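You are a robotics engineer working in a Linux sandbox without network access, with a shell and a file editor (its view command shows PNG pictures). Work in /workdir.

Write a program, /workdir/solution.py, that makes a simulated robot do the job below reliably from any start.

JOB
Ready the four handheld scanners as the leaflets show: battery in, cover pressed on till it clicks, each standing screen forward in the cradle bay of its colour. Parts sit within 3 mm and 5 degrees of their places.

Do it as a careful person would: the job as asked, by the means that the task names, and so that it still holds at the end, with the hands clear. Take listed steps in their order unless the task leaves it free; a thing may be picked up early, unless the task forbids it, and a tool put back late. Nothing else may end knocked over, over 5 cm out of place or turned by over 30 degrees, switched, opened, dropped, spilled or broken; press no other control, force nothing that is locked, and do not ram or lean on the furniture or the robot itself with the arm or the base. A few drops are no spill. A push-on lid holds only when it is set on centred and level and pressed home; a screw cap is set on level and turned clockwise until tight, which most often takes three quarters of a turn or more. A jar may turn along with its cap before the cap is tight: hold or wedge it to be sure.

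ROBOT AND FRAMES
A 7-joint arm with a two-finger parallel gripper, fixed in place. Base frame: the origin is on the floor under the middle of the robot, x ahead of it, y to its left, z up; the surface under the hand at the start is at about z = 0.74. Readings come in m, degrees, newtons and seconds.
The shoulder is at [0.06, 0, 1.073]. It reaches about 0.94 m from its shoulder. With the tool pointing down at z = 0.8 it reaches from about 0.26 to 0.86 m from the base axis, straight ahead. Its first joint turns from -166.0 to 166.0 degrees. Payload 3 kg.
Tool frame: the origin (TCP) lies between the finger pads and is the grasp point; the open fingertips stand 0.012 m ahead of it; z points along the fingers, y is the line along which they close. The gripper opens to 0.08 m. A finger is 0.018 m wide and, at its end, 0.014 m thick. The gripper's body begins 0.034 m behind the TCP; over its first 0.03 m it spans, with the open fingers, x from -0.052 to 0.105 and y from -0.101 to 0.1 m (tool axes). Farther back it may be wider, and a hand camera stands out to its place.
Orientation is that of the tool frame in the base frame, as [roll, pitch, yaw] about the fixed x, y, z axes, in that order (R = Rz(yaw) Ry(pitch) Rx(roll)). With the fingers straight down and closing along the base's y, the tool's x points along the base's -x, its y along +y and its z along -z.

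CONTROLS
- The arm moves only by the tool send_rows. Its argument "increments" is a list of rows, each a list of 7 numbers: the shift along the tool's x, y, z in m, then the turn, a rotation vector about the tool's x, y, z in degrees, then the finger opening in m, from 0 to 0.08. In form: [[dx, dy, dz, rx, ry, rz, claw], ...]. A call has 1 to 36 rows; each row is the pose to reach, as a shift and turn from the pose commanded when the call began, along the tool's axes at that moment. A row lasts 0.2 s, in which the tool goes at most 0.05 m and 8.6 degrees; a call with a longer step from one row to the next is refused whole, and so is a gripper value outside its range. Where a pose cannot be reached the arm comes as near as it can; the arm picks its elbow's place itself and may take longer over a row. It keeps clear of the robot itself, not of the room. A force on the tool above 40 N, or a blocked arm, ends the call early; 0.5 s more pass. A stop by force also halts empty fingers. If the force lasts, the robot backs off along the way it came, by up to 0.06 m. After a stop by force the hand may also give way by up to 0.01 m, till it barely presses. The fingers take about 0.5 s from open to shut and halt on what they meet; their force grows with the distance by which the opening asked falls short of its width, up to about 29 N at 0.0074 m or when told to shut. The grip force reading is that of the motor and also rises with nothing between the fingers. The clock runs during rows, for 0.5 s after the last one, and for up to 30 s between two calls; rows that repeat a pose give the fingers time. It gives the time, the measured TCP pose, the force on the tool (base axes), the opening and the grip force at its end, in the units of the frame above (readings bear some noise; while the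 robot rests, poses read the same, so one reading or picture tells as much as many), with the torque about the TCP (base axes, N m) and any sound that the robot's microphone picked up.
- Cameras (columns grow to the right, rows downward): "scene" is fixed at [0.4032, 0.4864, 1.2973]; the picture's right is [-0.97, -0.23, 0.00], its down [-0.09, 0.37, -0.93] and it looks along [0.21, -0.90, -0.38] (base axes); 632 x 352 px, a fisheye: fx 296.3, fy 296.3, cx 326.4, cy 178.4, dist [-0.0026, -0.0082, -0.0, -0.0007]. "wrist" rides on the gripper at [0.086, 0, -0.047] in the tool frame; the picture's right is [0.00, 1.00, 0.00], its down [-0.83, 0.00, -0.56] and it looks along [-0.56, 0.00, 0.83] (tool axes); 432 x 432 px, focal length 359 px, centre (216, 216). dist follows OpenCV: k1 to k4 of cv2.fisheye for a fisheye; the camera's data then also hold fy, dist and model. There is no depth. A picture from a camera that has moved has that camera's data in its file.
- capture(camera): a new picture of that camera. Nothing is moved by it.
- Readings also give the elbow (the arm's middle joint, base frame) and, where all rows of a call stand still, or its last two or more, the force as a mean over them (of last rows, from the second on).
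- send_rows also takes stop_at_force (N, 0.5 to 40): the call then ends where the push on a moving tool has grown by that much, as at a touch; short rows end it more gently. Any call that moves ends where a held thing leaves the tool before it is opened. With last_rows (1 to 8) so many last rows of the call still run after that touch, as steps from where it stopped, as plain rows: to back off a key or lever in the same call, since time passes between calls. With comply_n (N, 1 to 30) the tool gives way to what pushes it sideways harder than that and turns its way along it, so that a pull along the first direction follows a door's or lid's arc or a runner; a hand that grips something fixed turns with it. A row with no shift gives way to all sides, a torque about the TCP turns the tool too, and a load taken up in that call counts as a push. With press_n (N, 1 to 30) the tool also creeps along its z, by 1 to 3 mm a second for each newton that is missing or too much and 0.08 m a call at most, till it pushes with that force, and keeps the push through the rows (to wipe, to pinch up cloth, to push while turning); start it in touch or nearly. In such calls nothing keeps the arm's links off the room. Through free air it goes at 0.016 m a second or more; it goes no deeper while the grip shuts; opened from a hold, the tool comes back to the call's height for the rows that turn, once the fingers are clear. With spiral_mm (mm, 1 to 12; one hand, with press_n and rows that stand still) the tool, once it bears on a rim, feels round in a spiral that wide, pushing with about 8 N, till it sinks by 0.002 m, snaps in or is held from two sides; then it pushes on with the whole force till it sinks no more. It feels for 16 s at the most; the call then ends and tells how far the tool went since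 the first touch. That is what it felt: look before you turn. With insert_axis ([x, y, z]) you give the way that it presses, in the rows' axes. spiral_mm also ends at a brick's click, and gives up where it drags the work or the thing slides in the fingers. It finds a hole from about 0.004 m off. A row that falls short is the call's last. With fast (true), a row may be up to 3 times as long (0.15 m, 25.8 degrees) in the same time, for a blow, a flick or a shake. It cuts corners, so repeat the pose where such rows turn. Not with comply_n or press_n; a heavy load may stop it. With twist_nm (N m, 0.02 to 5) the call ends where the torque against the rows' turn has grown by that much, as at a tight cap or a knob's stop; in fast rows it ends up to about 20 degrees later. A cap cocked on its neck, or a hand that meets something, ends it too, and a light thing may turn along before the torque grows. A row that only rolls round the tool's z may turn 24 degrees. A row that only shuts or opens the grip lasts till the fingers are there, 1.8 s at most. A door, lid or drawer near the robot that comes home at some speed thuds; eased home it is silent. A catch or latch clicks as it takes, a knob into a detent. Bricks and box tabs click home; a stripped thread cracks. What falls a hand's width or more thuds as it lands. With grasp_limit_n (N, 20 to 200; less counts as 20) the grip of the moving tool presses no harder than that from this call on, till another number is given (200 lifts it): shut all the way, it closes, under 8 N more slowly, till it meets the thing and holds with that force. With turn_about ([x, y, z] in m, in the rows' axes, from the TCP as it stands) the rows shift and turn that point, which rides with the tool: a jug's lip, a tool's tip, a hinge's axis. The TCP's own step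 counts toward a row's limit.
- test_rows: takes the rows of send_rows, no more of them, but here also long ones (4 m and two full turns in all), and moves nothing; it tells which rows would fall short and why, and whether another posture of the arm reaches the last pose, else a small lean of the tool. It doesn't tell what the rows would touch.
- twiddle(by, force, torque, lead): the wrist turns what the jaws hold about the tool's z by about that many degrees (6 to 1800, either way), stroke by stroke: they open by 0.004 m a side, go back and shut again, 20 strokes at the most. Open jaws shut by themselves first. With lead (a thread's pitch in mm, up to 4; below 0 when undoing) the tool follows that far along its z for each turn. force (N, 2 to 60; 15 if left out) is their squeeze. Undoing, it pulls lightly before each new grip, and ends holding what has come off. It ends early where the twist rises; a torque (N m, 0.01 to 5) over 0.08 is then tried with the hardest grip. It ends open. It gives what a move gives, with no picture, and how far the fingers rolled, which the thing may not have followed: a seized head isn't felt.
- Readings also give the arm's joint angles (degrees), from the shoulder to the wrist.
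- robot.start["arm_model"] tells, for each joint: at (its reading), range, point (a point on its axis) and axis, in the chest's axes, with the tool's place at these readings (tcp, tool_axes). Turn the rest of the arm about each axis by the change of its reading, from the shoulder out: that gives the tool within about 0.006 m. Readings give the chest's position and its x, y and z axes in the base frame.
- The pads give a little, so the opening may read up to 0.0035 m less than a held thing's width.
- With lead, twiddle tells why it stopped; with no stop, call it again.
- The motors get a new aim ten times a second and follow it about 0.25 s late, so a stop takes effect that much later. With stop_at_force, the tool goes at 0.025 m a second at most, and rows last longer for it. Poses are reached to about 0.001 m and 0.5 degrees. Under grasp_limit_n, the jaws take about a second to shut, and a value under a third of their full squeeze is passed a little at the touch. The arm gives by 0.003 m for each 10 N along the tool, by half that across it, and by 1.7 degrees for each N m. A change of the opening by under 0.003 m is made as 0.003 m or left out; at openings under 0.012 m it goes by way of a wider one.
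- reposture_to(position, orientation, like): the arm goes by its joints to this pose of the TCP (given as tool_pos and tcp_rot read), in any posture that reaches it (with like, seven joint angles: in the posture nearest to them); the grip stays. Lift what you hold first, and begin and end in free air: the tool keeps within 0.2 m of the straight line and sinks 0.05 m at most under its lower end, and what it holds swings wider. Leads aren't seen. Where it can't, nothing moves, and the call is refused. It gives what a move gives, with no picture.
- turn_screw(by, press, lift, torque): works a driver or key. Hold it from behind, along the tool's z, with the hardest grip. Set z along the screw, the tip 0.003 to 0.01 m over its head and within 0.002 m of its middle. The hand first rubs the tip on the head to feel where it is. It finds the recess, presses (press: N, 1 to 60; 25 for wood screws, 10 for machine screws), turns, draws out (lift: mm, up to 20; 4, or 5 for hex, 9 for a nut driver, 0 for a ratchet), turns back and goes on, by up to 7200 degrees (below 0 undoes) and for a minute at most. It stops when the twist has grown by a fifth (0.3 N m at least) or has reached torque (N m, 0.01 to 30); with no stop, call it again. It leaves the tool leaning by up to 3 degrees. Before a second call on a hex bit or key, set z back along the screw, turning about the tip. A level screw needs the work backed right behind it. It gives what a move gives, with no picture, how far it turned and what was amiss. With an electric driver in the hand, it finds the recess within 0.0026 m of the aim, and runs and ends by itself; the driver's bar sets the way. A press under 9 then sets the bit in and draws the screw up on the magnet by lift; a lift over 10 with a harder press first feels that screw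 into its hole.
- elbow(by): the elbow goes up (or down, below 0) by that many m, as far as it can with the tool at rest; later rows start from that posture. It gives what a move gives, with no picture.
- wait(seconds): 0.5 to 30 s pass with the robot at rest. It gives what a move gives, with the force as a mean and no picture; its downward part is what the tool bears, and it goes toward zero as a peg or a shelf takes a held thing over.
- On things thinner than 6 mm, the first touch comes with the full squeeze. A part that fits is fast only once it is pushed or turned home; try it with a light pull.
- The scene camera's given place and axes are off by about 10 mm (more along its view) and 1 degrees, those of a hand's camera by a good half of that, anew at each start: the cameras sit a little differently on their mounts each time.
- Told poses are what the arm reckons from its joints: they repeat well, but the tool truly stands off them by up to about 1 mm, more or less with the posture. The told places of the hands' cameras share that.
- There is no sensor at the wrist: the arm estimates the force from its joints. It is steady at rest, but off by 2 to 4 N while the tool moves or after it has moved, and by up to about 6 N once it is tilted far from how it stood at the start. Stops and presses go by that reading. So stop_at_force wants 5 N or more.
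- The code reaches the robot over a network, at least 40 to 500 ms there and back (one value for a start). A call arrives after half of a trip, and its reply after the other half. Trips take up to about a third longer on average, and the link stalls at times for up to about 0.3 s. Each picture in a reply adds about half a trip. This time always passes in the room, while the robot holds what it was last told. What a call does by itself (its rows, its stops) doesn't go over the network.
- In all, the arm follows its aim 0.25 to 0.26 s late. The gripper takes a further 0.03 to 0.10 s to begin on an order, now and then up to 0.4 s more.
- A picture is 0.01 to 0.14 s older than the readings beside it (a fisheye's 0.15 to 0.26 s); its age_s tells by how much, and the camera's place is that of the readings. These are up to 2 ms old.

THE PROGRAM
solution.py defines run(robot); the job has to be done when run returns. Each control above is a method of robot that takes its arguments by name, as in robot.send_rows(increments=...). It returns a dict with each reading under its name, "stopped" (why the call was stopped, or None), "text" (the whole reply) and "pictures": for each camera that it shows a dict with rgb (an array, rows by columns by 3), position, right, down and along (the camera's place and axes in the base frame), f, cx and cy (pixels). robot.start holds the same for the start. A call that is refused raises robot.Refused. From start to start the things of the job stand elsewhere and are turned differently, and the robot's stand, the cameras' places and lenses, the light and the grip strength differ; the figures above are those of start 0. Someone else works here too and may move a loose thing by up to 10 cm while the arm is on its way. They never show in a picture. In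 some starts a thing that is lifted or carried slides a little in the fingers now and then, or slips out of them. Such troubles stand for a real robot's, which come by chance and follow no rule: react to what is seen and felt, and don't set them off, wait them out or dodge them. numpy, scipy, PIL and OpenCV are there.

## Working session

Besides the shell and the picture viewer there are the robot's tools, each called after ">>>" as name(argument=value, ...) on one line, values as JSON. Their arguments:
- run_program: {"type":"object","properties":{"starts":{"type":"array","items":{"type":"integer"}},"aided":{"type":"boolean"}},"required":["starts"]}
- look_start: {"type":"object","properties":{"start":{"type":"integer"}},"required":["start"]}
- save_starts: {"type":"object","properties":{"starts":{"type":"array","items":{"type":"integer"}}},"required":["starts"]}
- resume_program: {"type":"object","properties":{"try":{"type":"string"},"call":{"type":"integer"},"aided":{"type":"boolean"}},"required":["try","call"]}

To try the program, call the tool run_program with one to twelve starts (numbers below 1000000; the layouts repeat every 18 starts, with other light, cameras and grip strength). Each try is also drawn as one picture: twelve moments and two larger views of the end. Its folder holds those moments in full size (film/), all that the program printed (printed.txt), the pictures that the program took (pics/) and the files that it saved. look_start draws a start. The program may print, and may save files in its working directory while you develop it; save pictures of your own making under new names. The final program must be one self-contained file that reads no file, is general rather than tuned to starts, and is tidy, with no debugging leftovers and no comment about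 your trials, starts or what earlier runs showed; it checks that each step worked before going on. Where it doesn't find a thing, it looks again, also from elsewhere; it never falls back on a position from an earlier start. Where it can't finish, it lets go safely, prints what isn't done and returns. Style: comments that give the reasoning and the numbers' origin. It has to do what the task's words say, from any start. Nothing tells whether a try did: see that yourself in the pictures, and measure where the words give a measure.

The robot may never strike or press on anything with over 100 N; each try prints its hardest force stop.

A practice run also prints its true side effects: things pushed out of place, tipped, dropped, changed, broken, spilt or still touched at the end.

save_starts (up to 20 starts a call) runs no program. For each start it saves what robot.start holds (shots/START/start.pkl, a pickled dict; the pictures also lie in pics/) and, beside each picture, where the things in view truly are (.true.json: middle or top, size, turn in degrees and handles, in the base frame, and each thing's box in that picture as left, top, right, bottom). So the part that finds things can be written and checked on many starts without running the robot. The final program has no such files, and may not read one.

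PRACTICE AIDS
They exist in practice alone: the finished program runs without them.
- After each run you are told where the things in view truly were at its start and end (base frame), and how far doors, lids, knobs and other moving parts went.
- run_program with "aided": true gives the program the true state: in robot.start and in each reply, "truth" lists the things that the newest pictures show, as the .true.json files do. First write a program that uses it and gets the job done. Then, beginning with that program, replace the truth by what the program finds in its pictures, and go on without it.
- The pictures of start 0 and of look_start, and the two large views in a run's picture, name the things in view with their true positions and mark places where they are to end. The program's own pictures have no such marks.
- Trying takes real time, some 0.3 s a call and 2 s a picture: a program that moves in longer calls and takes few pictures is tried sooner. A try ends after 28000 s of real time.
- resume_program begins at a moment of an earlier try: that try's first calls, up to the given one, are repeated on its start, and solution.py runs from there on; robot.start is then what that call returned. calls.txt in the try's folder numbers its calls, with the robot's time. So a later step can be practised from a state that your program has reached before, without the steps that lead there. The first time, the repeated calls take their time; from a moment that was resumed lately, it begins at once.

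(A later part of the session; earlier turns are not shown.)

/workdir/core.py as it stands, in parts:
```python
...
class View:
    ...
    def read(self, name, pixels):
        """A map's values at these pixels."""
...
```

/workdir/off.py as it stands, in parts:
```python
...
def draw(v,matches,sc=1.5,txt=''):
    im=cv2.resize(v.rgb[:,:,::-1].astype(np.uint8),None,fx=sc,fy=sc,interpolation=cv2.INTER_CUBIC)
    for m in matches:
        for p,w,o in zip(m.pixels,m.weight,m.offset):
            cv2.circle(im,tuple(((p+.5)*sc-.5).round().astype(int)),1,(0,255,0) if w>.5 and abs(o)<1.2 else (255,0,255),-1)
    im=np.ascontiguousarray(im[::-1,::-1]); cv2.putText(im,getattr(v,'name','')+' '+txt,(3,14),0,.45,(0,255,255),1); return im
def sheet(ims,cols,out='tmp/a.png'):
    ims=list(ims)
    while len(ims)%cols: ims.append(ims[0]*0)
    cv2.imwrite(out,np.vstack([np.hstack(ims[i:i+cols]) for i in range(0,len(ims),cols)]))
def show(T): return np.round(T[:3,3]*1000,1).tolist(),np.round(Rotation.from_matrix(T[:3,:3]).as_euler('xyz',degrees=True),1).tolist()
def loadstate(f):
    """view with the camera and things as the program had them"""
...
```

```bash
cd /workdir && cat src/p6_bench.py src/p6c_hunt.py
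```

```text
# ----------------------------------------------------------------------------------- the bench

LEAFLET_LEAN = 0.5                # they lean back by 28 degrees: tan 28 = 0.53
ROW_Y = np.arange(-0.8, 0.8, 0.01)


class Bench:
    """What lies where, as far as the pictures have told."""

    def __init__(self):
        self.camera = Camera()
        self.scanners = [Thing("scanner", colour) for colour in COLOURS]
        self.parts = []           # loose batteries and covers
        self.cradle = Thing("cradle")
        self.bays = {}
        self.feet = None          # for each of ROW_Y, the x at which leaflets or the edge begin
        self.traces = []          # (name, place) of the things that went missing
        self.inland = None        # top-down map of the distance from the table's edge

    def things(self, but=()):
        return [thing for thing in [self.cradle, *self.scanners, *self.parts]
                if not (thing.lost or thing.held or thing in but)]

    def boxes(self, but=(), grow=0.0):
        return [box for thing in self.things(but) for box in thing.boxes(grow=grow)]

    def loose(self, kind):
        return [part for part in self.things() if part.kind == kind]

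    def missing(self):
        """The things that the job still needs and whose places are not known."""
        names = [thing.name for thing in [self.cradle, *self.scanners] if thing.lost]
        for kind in SEAT:
            needed = sum(kind not in scanner.fitted for scanner in self.scanners)
            at_hand = sum(part.kind == kind and not part.lost for part in self.parts)
            names += [kind] * (needed - at_hand)
        return names

    def berth(self, scanner):
        """Where a scanner is to stand: head up, its back to the cradle's rear."""
        pose = frame((0, self.bays[scanner.colour], BAY_FLOOR + scanner.half[0]))
        pose[:3, :3] = np.transpose([Z, -Y, X])
        return self.cradle.pose @ pose

    def lose(self, thing):
        thing.lost = True
        self.traces.append((thing.name, thing.pose[:3, 3]))
        self.parts = [part for part in self.parts if not part.lost]

    def forget(self, which=lambda thing: True):
        """Drop what is known of the loose things, or of some of them."""
        for thing in self.things([self.cradle]):
            if not thing.docked and which(thing):
                self.lose(thing)

    def contradicted(self, thing, views, least_seen):
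        """Whether the thing should show in a view and does not. If it does, its pose is renewed."""
        doubted = False
        leeway = self.camera.lying if tilt(thing.pose) < 1 else PROPPED
        for view in views:
            boxes = self.boxes([thing]) + list(view.held)
            points = carry(thing.pose, thing.silhouette(thing.pose, view.eye)["at"])
            if view.shows(points, boxes).mean() > least_seen:
                pose, match = refine(view, thing, thing.pose, leeway, boxes)
                if match.quality > (FAIR if gap(pose, thing.pose) < 0.003 else GOOD):
                    thing.pose = settled(thing, pose, self.camera.table)
                    return False
                doubted = True
        return doubted

    def in_berth(self, scanner, view):
        """Whether the view shows the scanner in its bay, its middle within the 3 mm allowed."""
        berth = self.berth(scanner)
        pose, match = refine(view, scanner, berth, PROPPED,
                             self.boxes([scanner], -0.001) + list(view.held))
        # One picture tells a distance only by the thing's size, and so to about 1.5 %. A lean
        # shows better, and 2.3 degrees of it put the middle, 75 mm up, 3 mm off.
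        within = max(0.003, 0.015 * np.linalg.norm(berth[:3, 3] - view.eye))
        scanner.docked = (match.quality > FAIR and gap(pose, berth) < within
                          and angle(pose[:3, 0], Z) < 2.3)
        if scanner.docked:
            scanner.pose, scanner.lost = berth, False
        return scanner.docked

    def find_scanners(self, views):
        for scanner in self.scanners:
            if scanner.lost:
                found = [find for view in views
                         for find in spot(view, scanner, self.boxes() + list(view.held))
                         if self.on_table(find[1][:3, 3])]
                if found:
                    scanner.pose, scanner.lost = max(found, key=lambda find: find[0])[1], False

    def find_cradle(self, views):
        boxes = self.boxes([self.cradle])
        fits = [spot_cradle(view, self.cradle, boxes) for view in views]
        fits = [(pose, match) for pose, match in fits if match and match.quality > 0.55]
        if fits:
            pose, match = max(fits, key=lambda fit: fit[1].quality * fit[1].seen)
            self.cradle.pose = resting(self.cradle, pose, self.camera.table)
            self.cradle.lost = False
            self.bays = bay_colours(match.view, self.cradle)

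    def find_parts(self, views):
        for kind in SEAT:
            boxes = self.boxes(grow=self.camera.doubt)
            found = [find for view in views
                     for find in spot(view, Thing(kind), boxes + list(view.held))]
            for _, pose in sorted(found, key=lambda find: -find[0]):
                middle = pose[None, :3, 3]
                if self.on_table(middle[0]) and all(box_distance(middle, box)[0] > 0.012
                                                    for box in self.boxes()):
                    self.parts.append(Thing(kind, pose=pose))

    def find_fallen(self, point, views):
        """Find what is missing near the point, however it lies."""
        self.forget(lambda thing: self.contradicted(thing, views, 0.75))
        for scanner in self.scanners:
            if scanner.lost and not any(self.in_berth(scanner, view) for view in views):
                merit, pose = Hunt(self, scanner, views).best(point)
                if merit > FAIR:
                    scanner.pose, scanner.lost = pose, False
        for kind in SEAT:
            if kind in self.missing():
                merit, pose = Hunt(self, Thing(kind), views).best(point)
                if merit > 0.6:           # a plain box fits by chance with up to 0.55
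                    # Its outline does not tell which face is up; a close look will.
                    pose = pose @ frame(turn=180 * X * (pose[2, 2] < 0))
                    self.parts.append(Thing(kind, pose=pose))

    def absorb(self, views, target=None):
        """Bring everything up to date with these views. A part of the target is enough to judge."""
        self.forget(lambda thing: self.contradicted(thing, views, 0.4 if thing is target else 0.75))
        self.find_scanners(views)
        self.find_parts(views)
        # With the hand leaning, a cover's hollow glints and is no darker than its rim.
        if target in self.parts and abs(target.pose[2, 2] * views[-1].tool[2, 2]) > 0.99:
            if upturned(views[-1], target) != (target.pose[2, 2] < 0):
                target.pose = target.pose @ frame(turn=180 * X)

    def chart(self, views):
        """Map the table's extent, and from it the foot of the leaflets behind the cradle."""
        free = np.zeros((len(PLAN_AXIS),) * 2, np.uint8)
        boxes = self.boxes(grow=0.008)
        for view in views:
            cells, _ = view.from_above
            points = np.c_[PLAN_AXIS[cells], np.full(len(cells), self.camera.table)]
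            # What the things hide counts as table, but no farther than 50 mm behind the bays.
            masked = hidden(view.eye, points, boxes)
            masked &= carry(inv(self.cradle.pose), points)[:, 0] < 0.05
            bare = view.read("table", view.project(points)) > 0.6
            free[tuple(cells[masked | bare].T)] = 1
        free = cv2.morphologyEx(free, cv2.MORPH_OPEN, np.ones((3, 3)))
        # Parts not yet found leave holes of up to 90 mm, which are no edges.
        free = cv2.morphologyEx(free, cv2.MORPH_CLOSE, cv2.getStructuringElement(
            cv2.MORPH_ELLIPSE, (round(0.09 / CELL) | 1,) * 2))
        free[[0, -1]] = free[:, [0, -1]] = 0
        self.inland = cv2.distanceTransform(free, cv2.DIST_L2, 3) * CELL
        depths = np.arange(-0.12, 0.2, CELL)
        rows = self.depth_inland(carry(self.cradle.pose, grid(depths, ROW_Y, [0])))
        blocked = rows.reshape(len(depths), -1) == 0
        blocked[-1] = True
        self.feet = minimum_filter1d(depths[blocked.argmax(0)], 7)

    def depth_inland(self, points):
        return self.inland[cells_of(points)]

    def on_table(self, point):
        """Not past the edge or the leaflets' feet: those carry pictures of the things sought."""
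        return self.inland is None or self.depth_inland(point) > 0.02

    def before_leaflets(self, points):
        """How far each point is in front of the leaflets, less 8 mm for the map's coarseness."""
        if self.feet is None:
            return np.ones(len(points))
        x, y, z = carry(inv(self.cradle.pose), points).T
        # More than 0.6 m to either side, the map ends at the table's edge.
        return np.where(np.abs(y) < 0.6,
                        np.interp(y, ROW_Y, self.feet) + LEAFLET_LEAN * z - x - 0.008, 1)

    def clearance(self, points, boxes):
        """The least distance of the points from the boxes and from the leaflets."""
        room = [0.05 if points[:, 2].min() > self.camera.table else -1,
                self.before_leaflets(points).min()]
        low, high = points.min(0), points.max(0)
        for box in boxes:
            middle = box[0][:3, 3]
            if np.linalg.norm(middle - np.clip(middle, low, high)) < np.linalg.norm(box[1]) + 0.05:
                room.append(box_distance(points, box).min())
        return min(room)


# ------------------------------------------------------------------------------- fallen things

STRIDE = 3            # every third pixel is about 3 mm on the table, in the views used here


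def tile_normals(half, spacing):
    """For each point of a box's shell, the normal of its tile, as long as the tile is large."""
    side = np.trunc(1.001 * shell(half, spacing) / half)
    size = 2 * half / (2 * half // spacing + 1) * (1 - np.abs(side) / 2)
    return side * size.prod(1, keepdims=True) / size


def likeness(view, colour, pixels):
    """How well each pixel passes for the colour, from 0 to 1."""
    value, light = np.clip(view.read(colour, pixels), 0, 1), view.read("light", pixels)
    if colour == "black":         # it is under half as bright as the table; shaded white is not
        return value * ramp(light, -0.4, -0.9)
    if colour == "white":         # in deep shade it looks just like the table in shade
        return np.clip(1.5 * value, view.read("table", pixels) * ramp(light, -0.2, -0.5), 1)
    return value


class Hunt:
    """The search for a dropped thing, which may lie any way up and on top of others.

    A pose scores by how much better its colours explain the views than the known things do.
    """

    def __init__(self, bench, model, views):
        self.bench, self.model, self.views = bench, model, views
        self.floor = np.full_like(bench.inland, bench.camera.table)
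        tops = skin(bench.boxes(grow=-0.002), 0.003)
        np.maximum.at(self.floor, cells_of(tops), tops[:, 2])
        boxes, spacing = model.boxes(np.eye(4)), model.half[0] / 4
        self.points = skin(boxes, spacing)
        self.normals = np.concatenate([tile_normals(half, spacing) for _, half in boxes])
        self.colours, self.paint = np.unique(model.paint(self.points), return_inverse=True)
        self.sheets = [self.compare(view) for view in views]

    def compare(self, view):
        """For each pixel: the gain from taking it for each colour, and how far off it is known."""
        bench = self.bench
        rows, columns = (range(0, size, STRIDE) for size in view.rgb.shape[:2])
        pixels = grid(rows, columns)[:, ::-1]
        ends = view.on_plane(pixels, bench.camera.table)
        bare = (bench.depth_inland(ends) > 0.008) & (bench.before_leaflets(ends) > 0)
        colours = np.where(bare, "table", "any").astype("U6")
        for thing in bench.things():
            share = first_hit(view.eye, ends, thing.boxes())
            hit = share < 1
            ends[hit] = view.eye + share[hit, None] * (ends[hit] - view.eye)
            colours[hit] = thing.paint(carry(inv(thing.pose), ends[hit]))
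        known = sum(likeness(view, colour, pixels) * (colours == colour) for colour in set(colours))
        gains = [(likeness(view, colour, pixels) - known) * (colours != "any")
                 for colour in self.colours]
        depth = np.linalg.norm(ends - view.eye, axis=1) * view.shows(ends)
        # A border of zero depth hides whatever falls outside the picture.
        return np.pad(np.reshape([*gains, depth], (-1, len(rows), len(columns))),
                      ((0, 0), (1, 1), (1, 1)))

    def gains(self, points, paint):
        """For each view, the gain from these points having these colours; none where hidden."""
        for view, sheet in zip(self.views, self.sheets):
            cells = np.round(view.project(points) / STRIDE + 1).astype(int)
            column, row = np.moveaxis(np.clip(cells, 0, np.array(sheet.shape[:0:-1]) - 1), -1, 0)
            shows = np.linalg.norm(points - view.eye, axis=-1) < sheet[-1, row, column] + 0.004
            yield shows * sheet[paint, row, column]

    def score(self, turns, places):
        """Score these poses, after raising or lowering each till it rests on what is below."""
        points = (turns @ self.points.T).transpose(0, 2, 1) + places[:, None]
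        rise = (self.floor[cells_of(points)] - points[..., 2]).max(1)
        places[:, 2] += rise
        total = 0
        for view, gain in zip(self.views, self.gains(points + rise[:, None, None] * Z, self.paint)):
            sight = np.einsum("nji,nj->ni", turns, view.eye - places)
            facing = np.maximum(sight @ self.normals.T, 0) / np.linalg.norm(sight, axis=1)[:, None]
            total = total + (facing * gain).sum(1)
        return total

    def guesses(self, point):
        """The best poses near the point: random ones, of which the best few are varied in turn."""
        random = np.random.default_rng(len(self.bench.traces))
        # A thing skids up to 0.15 m from where it falls. It can only be where all views have it.
        spots = point + random.uniform((-0.2, -0.2, 0), (0.2, 0.2, 0.1), (100000, 3))
        spots = spots[self.bench.on_table(spots)]
        support = sum(gain.max(0) for gain in self.gains(spots, np.c_[:len(self.colours)]))
        spots = spots[np.argsort(-support)[:2000]]
        places = spots + random.normal(0, self.model.half[0] / 4, spots.shape)
        # Half of them start level, as that is how most things land.
        level_turns = Rotation.create_group("O")[random.integers(24, size=len(spots))]
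        spin = random.normal(size=spots.shape) * 180
        spin[::2, :2] = 0
        turns = Rotation.from_rotvec(spin, degrees=True) * level_turns
        for spread in np.geomspace(1, 0.1, 12):
            matrices = turns.as_matrix()
            order = np.argsort(-self.score(matrices, places))
            # Only one of each rough place and attitude goes on, or all would end up alike.
            upward = matrices[:, 2] if self.model.kind == "scanner" else np.abs(matrices[:, 2])
            niches = np.round(np.c_[places[:, :2] / 0.05, 0.8 * upward])[order]
            best = order[np.sort(np.unique(niches, axis=0, return_index=True)[1])[:20]]
            poses = [frame(places[k], turns[k].as_rotvec(degrees=True)) for k in best]
            parents = np.repeat(best, 60)
            steps = random.normal(size=(len(parents), 6)) * random.random((len(parents), 1))
            steps[::60] = 0
            places = places[parents] + steps[:, :3] * spread * 0.018
            turns = Rotation.from_rotvec(steps[:, 3:] * spread * 30, degrees=True) * turns[parents]
        return poses

    def fit(self, start):
        """Pull the outline onto the edges of all views at once. Gives (merit, pose)."""
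        twist, axes, boxes = np.zeros(6), np.eye(3), self.bench.boxes(grow=-0.001)
        for reach in (7, 7, 4, 2.5, 2.5):
            pose = nudge(start, twist, axes)
            matches = [Match(view, self.model, pose, reach, boxes) for view in self.views]
            twist = least_misfit(
                lambda t: np.concatenate([m.misfit(nudge(start, t, axes)) for m in matches]),
                np.concatenate([m.weight for m in matches]), ANYHOW, twist, reach / 4)
        # A fit that shows in less than one and a half views is marked down.
        merit = sum(m.quality * m.seen for m in matches) / max(sum(m.seen for m in matches), 1.5)
        return merit, settled(self.model, pose, self.bench.camera.table)

    def best(self, point):
        """The best fit near the point, as (merit, pose)."""
        bench, kind, guesses = self.bench, self.model.kind, self.guesses(point)
        # It may have fallen into its bay or a well, and the map of the floor has no such hollows.
        if kind == "scanner":
            guesses.append(bench.berth(self.model))
        else:
            guesses += [scanner.pose @ SEAT[kind] for scanner in bench.scanners
                        if not scanner.lost and kind not in scanner.fitted]
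        fits = sorted((self.fit(pose) for pose in guesses), key=lambda fit: -fit[0])
        # Many edges still fit where a thing is shifted along itself, turned over or end for end.
        changes = (frame(0.01 * X), frame(-0.01 * X), frame(turn=180 * X),
                   frame(2 * GLASS_X * X, 180 * Z))
        fits += [self.fit(pose @ change) for (_, pose), change in product(fits[:3], changes)]
        return max(fits, key=lambda fit: fit[0])
```

```bash
cd /workdir && sed -n 525,586p runs/028_start13/log.txt | cut -c1-200; cat off.py; ls runs/028_start13 runs/028_start13/pics | grep -v "^v" | tail -20
```

```text
   c287 send 2  t 496.3 [365.9, 505.6, 783.1] F [0.0, -1.4, 2.1] o 0.0238 24.5 q [55, 34, 4, 117, -4, 29, -37] 
   c288 send 4  t 497.8 [365.8, 505.3, 840.7] F [0.5, 0.9, -1.7] o 0.0238 24.0 q [54, 27, 5, 119, -4, 34, -38] 
SET_DOWN cpu 21
   c289 send 9  t 500.4 [393.7, 534.5, 840.6] F [2.2, 1.0, -2.0] o 0.0238 24.1 q [60, 32, -2, 109, 2, 39, -1] 
  LOOK v073 c290
   c291 send 24 {'stop_at_force': 7} t 506.2 [393.7, 534.0, 792.5] F [1.4, -1.3, -1.2] o 0.0238 23.8 q [61, 38, -3, 108, 3, 34, -2] 
   c292 send 7 {'stop_at_force': 7} t 508.2 [393.4, 533.9, 782.9] F [2.0, 1.3, 3.1] o 0.0238 23.5 q [61, 39, -3, 108, 3, 33, -2] 
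  -> lower [-0.1, 0.1, 2.0] [-0.1, -0.1]
   c293 send 2  t 509.8 [393.5, 534.0, 782.9] F [1.9, 0.2, 1.9] o 0.036 0.0 q [61, 39, -3, 108, 3, 33, -2] 
   c294 send 4  t 511.2 [393.5, 534.1, 863.2] F [1.4, -0.5, 0.6] o 0.036 0.0 q [61, 30, -3, 109, 2, 41, -1] 
  LOOK v074 c295
REACH_FOR yellow scanner cpu 22
SET_DOWN cpu 22
   c296 send 8  t 513.8 [318.2, 414.3, 888.5] F [0.1, -0.1, 1.2] o 0.0799 0.0 q [60, 8, -2, 140, 0, 33, 0] ['mean force: [0.2, -0.99, 0.89]']
   c297 send 8  t 516.1 [318.2, 414.0, 858.3] F [-1.0, -1.0, 0.9] o 0.0799 0.0 q [55, 15, 4, 155, 4, -20, -3] ['mean force: [-0.74, -0.57, 1.77]']
  LOOK v075 c298
   c299 send 2  t 517.5 [318.3, 412.9, 858.3] F [-1.1, -0.7, 1.6] o 0.038 0.0 q [55, 15, 4, 155, 4, -20, -3] 
   c300 send 18 {'stop_at_force': 7} t 521.8 [338.9, 447.1, 788.8] F [0.6, -0.4, 1.5] o 0.038 0.1 q [56, 31, 3, 144, 4, -26, -4] 
  -> lower [-0.3, 0.2, -0.0] [0.05, 0.1]
  -> reach_for ([0.527, 58.003, 0.789, -0.107, 30.0], (0.038), (0.024))
   c301 send 2  t 522.8 [338.7, 447.1, 788.6] F [1.2, 0.4, 1.7] o 0.0238 24.4 q [56, 31, 3, 144, 4, -25, -4] 
   c302 send 4  t 524.3 [338.3, 446.9, 846.5] F [0.8, 0.3, -1.4] o 0.0238 24.4 q [56, 20, 3, 148, 4, -18, -4] 
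SET_DOWN cpu 22
   c303 send 21  t 529.4 [475.8, 240.3, 925.4] F [1.2, -0.4, -3.5] o 0.0238 24.1 q [44, 40, -18, 89, 7, 113, -7] ['mean force: [1.26, -1.01, -2.87]']
  LOOK v076 c304
   c305 send 24 {'stop_at_force': 7} t 533.0 [475.8, 240.1, 905.5] F [1.9, -0.3, 0.9] o 0.0238 24.0 q [44, 41, -18, 89, 7, 111, -7] ["stopped in row 12: the force on the tool changed by as much as was
   c306 send 2  t 534.0 [476.0, 239.8, 906.9] F [2.5, -0.3, -2.8] o 0.0238 23.4 q [44, 41, -18, 89, 7, 112, -7] 
   c307 send 22 {'stop_at_force': 7} t 535.4 [476.2, 239.9, 905.4] F [0.0, 0.6, 0.6] o 0.0238 24.6 q [44, 41, -18, 89, 7, 111, -7] ["stopped in row 4: the force on the tool changed by as much as was a
  -> lower [0.4, -0.1, 39.6] [-0.11, -0.0]
   c308 send 2  t 536.7 [476.2, 239.9, 905.4] F [0.0, 0.6, 0.0] o 0.036 0.0 q [44, 41, -18, 89, 7, 111, -7] 
   c309 send 4  t 538.1 [535.8, 274.1, 945.2] F [1.5, -2.2, -1.3] o 0.036 0.1 q [40, 53, -16, 62, 8, 127, -6] 
  LOOK v077 c310
    fit contradicted yellow scanner q 0.01 seen 0.94 d ([-0.0, 0.3, 0.8], [0.1, 0.0, -0.0]) ('T', 'black bat', [-55.3, 9.7, 45.8], -64.0, 0)
!! SETBACK the yellow scanner is not where it was put
RECOVER cpu 23
   c311 send 2  t 539.6 [535.9, 274.1, 945.3] F [1.8, -1.5, -1.0] o 0.036 0.1 q [40, 53, -16, 62, 8, 127, -6] 
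SEEK cpu 23
INSPECT cpu 23
   c312 send 3  t 540.9 [535.9, 273.9, 981.0] F [-0.1, -0.6, -1.8] o 0.036 0.1 q [39, 51, -16, 60, 7, 131, -6] 
   c313 send 24  t 546.3 [402.4, 286.7, 1025.4] F [1.2, 0.5, -0.7] o 0.036 0.0 q [53, -14, -15, 141, 6, 54, 80] ['mean force: [0.98, 0.54, -0.64]']
  LOOK v078 c314
   c315 send 14  t 550.0 [389.1, 189.3, 1024.7] F [0.7, -1.2, 1.9] o 0.036 0.1 q [56, -24, -25, 147, -10, 63, 8] ['mean force: [0.82, -1.22, 1.56]']
  LOOK v079 c316
   c317 elbo 0 {'by': 0.3} t 551.6 [389.1, 189.3, 1024.5] F [0.4, -1.1, 1.7] o 0.036 0.1 q [37, -22, -7, 147, -2, 62, 2] ['out of reach, approached as far as the arm can: row 1']
   c318 send 14  t 555.0 [479.5, 151.7, 1025.1] F [-0.3, 1.0, 0.3] o 0.036 0.0 q [40, -14, -18, 140, -14, 55, -73] ['mean force: [-0.14, 1.02, 0.57]']
  LOOK v080 c319
   c320 send 17  t 559.3 [534.7, 257.4, 1025.6] F [0.0, 0.3, 0.6] o 0.036 0.0 q [50, -2, -21, 130, -3, 44, -169] ['mean force: [0.22, 0.21, 0.8]']
  LOOK v081 c321
    fit in_berth yellow scanner q 0.00 seen 0.00 d ([0.0, 0.0, -0.0], [0.0, 0.0, 0.0]) ('T', 'black bat', [179.0, 69.9, 61.8], -102.0, 0)
    fit in_berth yellow scanner q 0.00 seen 0.00 d ([0.0, 0.0, -0.0], [0.0, 0.0, 0.0]) ('T', 'black bat', [179.0, 69.9, 61.8], -102.0, 0)
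    fit in_berth yellow scanner q 0.00 seen 0.00 d ([0.0, 0.0, -0.0], [0.0, 0.0, 0.0]) ('T', 'black bat', [179.0, 69.9, 61.8], -102.0, 0)
    fit in_berth yellow scanner q 0.00 seen 0.00 d ([0.0, 0.0, -0.0], [0.0, 0.0, 0.0]) ('T', 'black bat', [179.0, 69.9, 61.8], -102.0, 0)
    fit contradicted yellow scanner q 0.72 seen 1.00 d ([0.1, -0.1, -0.1], [0.3, -0.1, -0.2]) ('T', 'yellow ha', [-0.4, 0.1, 1.5], -113.0, 110)
  -> seek []
DOCK yellow scanner cpu 26
SET_DOWN cpu 26
SHIFT yellow scanner cpu 26
REACH_FOR yellow scanner cpu 26
SET_DOWN cpu 26
!! SETBACK there is no way to take the yellow scanner
RECOVER cpu 27
   c322 send 2  t 565.2 [534.7, 257.4, 1025.6] F [0.3, 0.3, 0.7] o 0.036 0.0 q [50, -2, -21, 130, -3, 44, -169] 
import pickle,glob,time,sys,numpy as np,cv2
exec(''.join(open(f).read() for f in sorted(glob.glob('/workdir/src/p[0-9]*.py'))))
def loadview(f,cam):
    d=pickle.load(open(f,'rb')); l=d['last']; T=frame(l['tool_pos']); T[:3,:3]=Rotation.from_euler('xyz',l['tcp_rot'],degrees=True).as_matrix()
    v=View(d['pictures']['wrist'],T,l['opening'],cam); v.truth=d.get('truth'); v.d=d; v.name=f.split('/')[-1][:-4]; return v
def cam0():
    c=Camera(); c.error=frame(np.array([-4.75,-1.47,-3.39])/1000,np.degrees(np.array([-6.8,.5,-7.9])/1000)); c.table=0.7412; c.doubt=0.001
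    c.white=table_colour([loadview('runs/004_start0/s0.pkl',c).rgb]); return c
def draw(v,matches,sc=1.5,txt=''):
    im=cv2.resize(v.rgb[:,:,::-1].astype(np.uint8),None,fx=sc,fy=sc,interpolation=cv2.INTER_CUBIC)
    for m in matches:
        for p,w,o in zip(m.pixels,m.weight,m.offset):
            cv2.circle(im,tuple(((p+.5)*sc-.5).round().astype(int)),1,(0,255,0) if w>.5 and abs(o)<1.2 else (255,0,255),-1)
    im=np.ascontiguousarray(im[::-1,::-1]); cv2.putText(im,getattr(v,'name','')+' '+txt,(3,14),0,.45,(0,255,255),1); return im
def sheet(ims,cols,out='tmp/a.png'):
    ims=list(ims)
    while len(ims)%cols: ims.append(ims[0]*0)
    cv2.imwrite(out,np.vstack([np.hstack(ims[i:i+cols]) for i in range(0,len(ims),cols)]))
def show(T): return np.round(T[:3,3]*1000,1).tolist(),np.round(Rotation.from_matrix(T[:3,:3]).as_euler('xyz',degrees=True),1).tolist()
def loadstate(f):
    """view with the camera and things as the program had them"""
    d=pickle.load(open(f,'rb')); st=d['state']; c=Camera(); vars(c).update(st['camera'])
    v=loadview(f,c); b=Bench(); b.camera=c; b.scanners=[]; b.parts=[]
    for kind,col,pose,fitted,lost,docked in st['things']:
        t=Thing(kind,col if kind=='scanner' else None,pose); t.fitted=list(fitted); t.lost=lost; t.docked=docked; t.redraw()
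        if kind=='cradle': b.cradle=t
        elif kind=='scanner': b.scanners.append(t)
        else: b.parts.append(t)
    v.in_hand=st['in_hand']; v.heldname=st['held']
    return v,b
560_wrist.json
560_wrist.png
565_wrist.json
565_wrist.png
569_wrist.json
569_wrist.png
573_wrist.json
573_wrist.png
590_wrist.json
590_wrist.png
596_wrist.json
596_wrist.png
598_wrist.json
598_wrist.png
604_wrist.json
604_wrist.png
607_wrist.json
607_wrist.png
616_wrist.json
616_wrist.png
```

```bash
cd /workdir && cat > tmp/e13.py <<'E'
exec(open('/workdir/off.py').read())
ims=[]
for k in (73,74,75,76,77,78,79,80,81):
    v,b=loadstate('runs/028_start13/v%03d.pkl'%k)
    ims.append(draw(v,[],1.0))
sheet(ims,3)
v,b=loadstate('runs/028_start13/v082.pkl')
for s in b.scanners: print(s.name,show(s.pose),s.lost)
for t in v.truth: print(t)
E
python3 tmp/e13.py | cut -c1-250
```

```text
yellow scanner ([381.6, 295.1, 771.5], [109.7, -0.0, 156.5]) False
red scanner ([603.3, 60.8, 753.0], [0.0, 0.0, 168.2]) False
green scanner ([614.7, -156.7, 752.9], [0.0, 0.0, -164.7]) False
white scanner ([510.0, 218.9, 753.0], [-0.0, -0.0, 26.1]) False
{'name': 'yellow handheld scanner', 'centre': [0.382, 0.295, 0.77], 'size': [0.056, 0.15, 0.024], 'yaw': -113.0, 'tilt': 110, 'foot_top_z': [0.74, 0.801]}
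{'name': 'blue battery', 'centre': [0.383, 0.308, 0.765], 'size': [0.038, 0.058, 0.017], 'yaw': -113.0, 'tilt': 110, 'foot_top_z': [0.744, 0.786]}
{'name': 'red handheld scanner', 'centre': [0.605, 0.061, 0.752], 'size': [0.056, 0.15, 0.024], 'yaw': 78.0, 'tilt': 0, 'foot_top_z': [0.74, 0.764]}
{'name': 'blue battery', 'centre': [0.611, -0.157, 0.764], 'size': [0.038, 0.058, 0.017], 'yaw': -75.0, 'tilt': 0, 'foot_top_z': [0.756, 0.773]}
{'name': 'green handheld scanner', 'centre': [0.615, -0.156, 0.752], 'size': [0.056, 0.15, 0.024], 'yaw': 105.0, 'tilt': 0, 'foot_top_z': [0.74, 0.764]}
{'name': 'blue battery', 'centre': [0.514, 0.221, 0.764], 'size': [0.038, 0.058, 0.017], 'yaw': -64.0, 'tilt': 0, 'foot_top_z': [0.756, 0.773]}
{'name': 'white handheld scanner', 'centre': [0.51, 0.219, 0.752], 'size': [0.056, 0.15, 0.024], 'yaw': -64.0, 'tilt': 0, 'foot_top_z': [0.74, 0.764]}
{'name': 'blue battery', 'centre': [0.601, 0.061, 0.764], 'size': [0.038, 0.058, 0.017], 'yaw': 78.0, 'tilt': 0, 'foot_top_z': [0.756, 0.773]}
{'name': 'black battery cover', 'centre': [0.601, 0.062, 0.77], 'size': [0.046, 0.066, 0.013], 'yaw': -102.0, 'tilt': 0, 'foot_top_z': [0.764, 0.777]}
{'name': 'black battery cover', 'centre': [0.385, 0.313, 0.764], 'size': [0.046, 0.066, 0.013], 'yaw': -114.0, 'tilt': 110, 'foot_top_z': [0.74, 0.788]}
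{'name': 'black battery cover', 'centre': [0.611, -0.157, 0.77], 'size': [0.046, 0.066, 0.013], 'yaw': 105.0, 'tilt': 0, 'foot_top_z': [0.764, 0.777]}
{'name': 'black battery cover', 'centre': [0.514, 0.221, 0.77], 'size': [0.046, 0.066, 0.013], 'yaw': -64.0, 'tilt': 0, 'foot_top_z': [0.764, 0.777]}
{'name': 'leaflet', 'centre': [0.94, 0.263, 0.873], 'size': [0.42, 0.193, 0.265], 'yaw': -88.0, 'tilt': 0, 'foot_top_z': [0.74, 1.005]}
```

View /workdir/tmp/a.png

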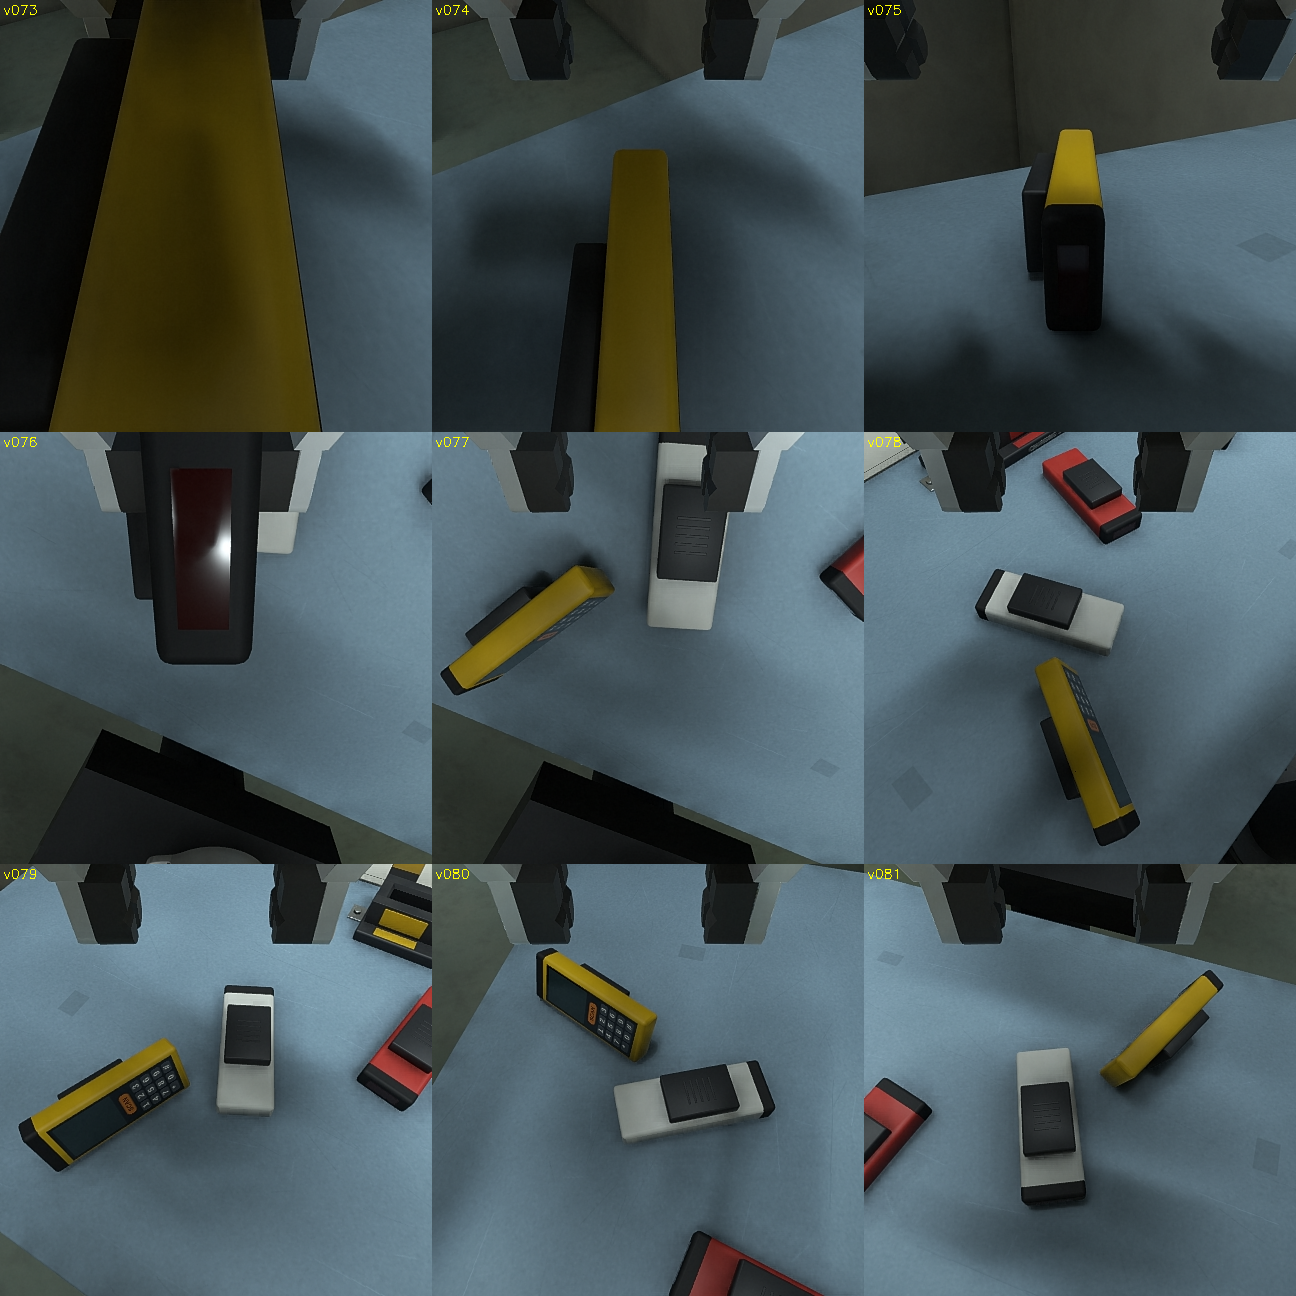

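```bash
cd /workdir && cat > tmp/e13.py <<'E'
exec(open('/workdir/off.py').read())
import glob
last=None
for f in sorted(glob.glob('runs/028_start13/v*.pkl'))[:84]:
    try: v,b=loadstate(f)
    except Exception as e: continue
    w=[s for s in b.scanners if s.colour=='white'][0]
    tr=[t for t in (v.truth or []) if t['name'].startswith('white')]
    row=(np.round(w.pose[:3,3],2).tolist() if w.pose is not None else None,w.lost,tr[0]['centre'] if tr else None)
    if row!=last: print(f[-8:],row)
    last=row
E
python3 tmp/e13.py | cut -c1-250; cat src/p2_things.py | sed -n 1,200p
```

```text
v001.pkl (None, True, [0.42, 0.177, 0.752])
v010.pkl ([0.42, 0.18, 0.75], False, [0.42, 0.177, 0.752])
v059.pkl ([0.42, 0.18, 0.75], False, [0.509, 0.219, 0.811])
v060.pkl ([0.51, 0.22, 0.75], False, [0.51, 0.219, 0.752])
# -------------------------------------------------------------------------------------- things
# The sizes were measured on the things themselves, by fitting these outlines to close pictures
# from several sides. A thing's origin is its middle. A scanner's x points to its black head and
# its z out of its back, where the battery goes.

COLOURS = ("yellow", "red", "green", "white")
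PAINT_OF = {"battery": "blue", "cover": "black", "cradle": "light"}
HALF = {"scanner": np.array([0.0748, 0.0277, 0.012]),
        "battery": np.array([0.029, 0.019, 0.0085]),
        "cover": np.array([0.033, 0.023, 0.0065])}
ROUNDING = {"scanner": 0.0038, "battery": 0.002, "cover": 0.0024}
HEAD_X = 0.062                                   # where the black head begins
WELL_X, WELL_HALF = 0.0037, (0.02975, 0.01975)   # the battery well: 0.75 mm of play a side
GLASS_X, GLASS_HALF = -0.007, (0.0635, 0.0235)   # screen and keys, on the front
# The battery stands 9 mm proud of its 8 mm deep well; the cover sits over it on the back.
SEAT = {"battery": frame((WELL_X, 0, 0.0125)), "cover": frame((WELL_X, 0, 0.0185))}
# The cradle's origin is on the table under the middle of its row of bays; x points to its rear.
BAYS_Y = (0.132, 0.044, -0.044, -0.132)
BAY_FLOOR = 0.016
CRADLE_BOXES = [(frame((0, 0, 0.023)), np.array([0.030, 0.176, 0.023])),
                (frame((-0.0085, 0, 0.008)), np.array([0.041, 0.182, 0.008])),
                (frame((0, 0, 0.004)), np.array([0.014, 0.205, 0.004]))]   # the bolted tabs
FLAT_LABEL, UPRIGHT_LABEL = (-0.0393, 0, 0.0161), (-0.0302, 0, 0.0313)

# An outline is an array of edge points. An edge between two faces (normals a and b) counts only
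# where it is a silhouette. A painted edge lies on face a, and b leads out of the colour.
EDGE = np.dtype([("at", float, 3), ("along", float, 3), ("a", float, 3), ("b", float, 3),
                 ("radius", float), ("painted", bool), ("colour", "U6")])


def edge(middle, half_way, a, b, colour, radius=0.0, painted=False):
    """Points about 4 mm apart on the edge that runs half_way to either side of the middle."""
    length = np.linalg.norm(half_way)
    count = max(3, round(length / 0.002))
    return np.array([(middle + step * half_way, half_way / length, a, b, radius, painted, colour)
                     for step in np.linspace(-1, 1, count + 2)[1:-1]], EDGE)


def box_outline(half, radius, colour, middle=(0, 0, 0)):
    core = np.diag(half - radius)
    return np.concatenate([
        edge(middle + s * core[i] + t * core[j], core[3 - i - j],
             s * np.eye(3)[i], t * np.eye(3)[j], colour, radius)
        for (i, j), s, t in product(((0, 1), (0, 2), (1, 2)), (-1, 1), (-1, 1))])


def rim(middle, u, v, face, colour, outward, painted=True):
    """A rectangle (half sides u, v) on a face: a patch of the colour, or an opening in it."""
    return np.concatenate([
        edge(middle + s * across, 0.92 * along, face,
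             outward * s * across / np.linalg.norm(across), colour, painted=painted)
        for (across, along), s in product(((u, v), (v, u)), (-1, 1))])


def scanner_outline(colour, fitted):
    half, radius = HALF["scanner"], ROUNDING["scanner"]
    body = box_outline(half, radius, colour)
    body["colour"][body["at"][:, 0] > HEAD_X] = "black"
    # Lit from below, white takes on the table's colour; it is still brighter than black.
    paint = "light" if colour == "white" else colour
    glass = rim(GLASS_X * X - half[2] * Z, GLASS_HALF[0] * X, GLASS_HALF[1] * Y, -Z, paint, -1)
    pieces = [body, glass[glass["b"][:, 0] < 0.5]]     # its frame is too thin to see at the tail
    for (face, along), side in product(((Z, Y), (Y, Z)), (-1, 1)):
        pieces.append(edge(HEAD_X * X + side * half * face, (half - radius) * along, side * face,
                           X, paint, painted=True))
    if fitted:
        top = fitted[-1]
        pieces.append(box_outline(HALF[top], ROUNDING[top], PAINT_OF[top], SEAT[top][:3, 3]))
    if "cover" not in fitted:
        pieces.append(rim(WELL_X * X + half[2] * Z, WELL_HALF[0] * X, WELL_HALF[1] * Y, Z,
                          colour, -1, painted=False))
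    return np.concatenate(pieces)


def cradle_outline():
    """The two colour labels in front of each bay, all brighter than the black cradle."""
    return np.concatenate([
        rim(y * Y + middle, height, 0.0261 * Y, face, "light", 1) for y in BAYS_Y
        for middle, height, face in ((FLAT_LABEL, 0.0066 * X, Z), (UPRIGHT_LABEL, 0.0116 * Z, -X))])


class Thing:
    """A scanner, a battery, a cover or the cradle, and what is known of it."""

    def __init__(self, kind, colour=None, pose=None):
        self.kind, self.pose = kind, pose
        self.colour = colour or PAINT_OF[kind]
        self.half = HALF.get(kind)
        self.name = f"{colour} {kind}" if colour else kind
        self.fitted = []        # what a scanner has been given so far
        self.docked = self.held = False
        self.lost = pose is None   # not, or no longer, where its pose says
        self.redraw()

    def redraw(self):
        if self.kind == "scanner":
            self.outline = scanner_outline(self.colour, self.fitted)
        elif self.kind == "cradle":
            self.outline = cradle_outline()
        else:
            self.outline = box_outline(self.half, ROUNDING[self.kind], self.colour)

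    def boxes(self, pose=None, grow=0.0):
        pose = self.pose if pose is None else pose
        own = CRADLE_BOXES if self.kind == "cradle" else [(np.eye(4), self.half)]
        own = own + [(SEAT[part], HALF[part]) for part in self.fitted]
        return [(pose @ place, half + grow) for place, half in own]

    def paint(self, points):
        """The colours at these points (own axes) of its surface."""
        colours = np.full(len(points), self.colour, "U6")
        (x, _, z), flat = points.T, points[:, :2]
        if self.kind == "cradle":
            colours[:] = np.where(x < UPRIGHT_LABEL[0] + 0.001, "any", "black")
        elif self.kind == "scanner":
            top, on_face = (self.fitted or [None])[-1], np.abs(z) > self.half[2] - 0.001
            glass = (z < 0) & (np.abs(flat - [GLASS_X, 0]) < GLASS_HALF).all(1)
            well = (z > 0) & (np.abs(flat - [WELL_X, 0]) < HALF[top or "battery"][:2] + 1e-4).all(1)
            colours[(x > HEAD_X) | glass & on_face] = "black"
            colours[well & on_face] = PAINT_OF.get(top, "black")
        return colours

    def silhouette(self, pose, eye):
        """The outline's points that show from the eye; b becomes the way out of the colour."""
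        points = self.outline.copy()
        eye = carry(inv(pose), eye)
        sight = eye - points["at"]
        a, b, painted = points["a"], points["b"], points["painted"]
        # A rounded edge shows where its surface normal is square to the line of sight.
        normal = np.cross(points["along"], sight)
        normal /= np.linalg.norm(normal, axis=1, keepdims=True)
        normal *= np.sign((normal * (a + b)).sum(1, keepdims=True))
        shows = np.where(painted, (a * sight).sum(1) > 0.2 * np.linalg.norm(sight, axis=1),
                         ((normal * a).sum(1) > 0) & ((normal * b).sum(1) > 0))
        points["at"] += points["radius"][:, None] * normal
        points["b"][~painted] = normal[~painted]
        points = points[shows]
        if self.fitted:
            # The boxes are shrunk so that their square corners do not hide the rounded edges.
            points = points[~hidden(eye, points["at"], self.boxes(np.eye(4), -0.0014))]
        return points
```

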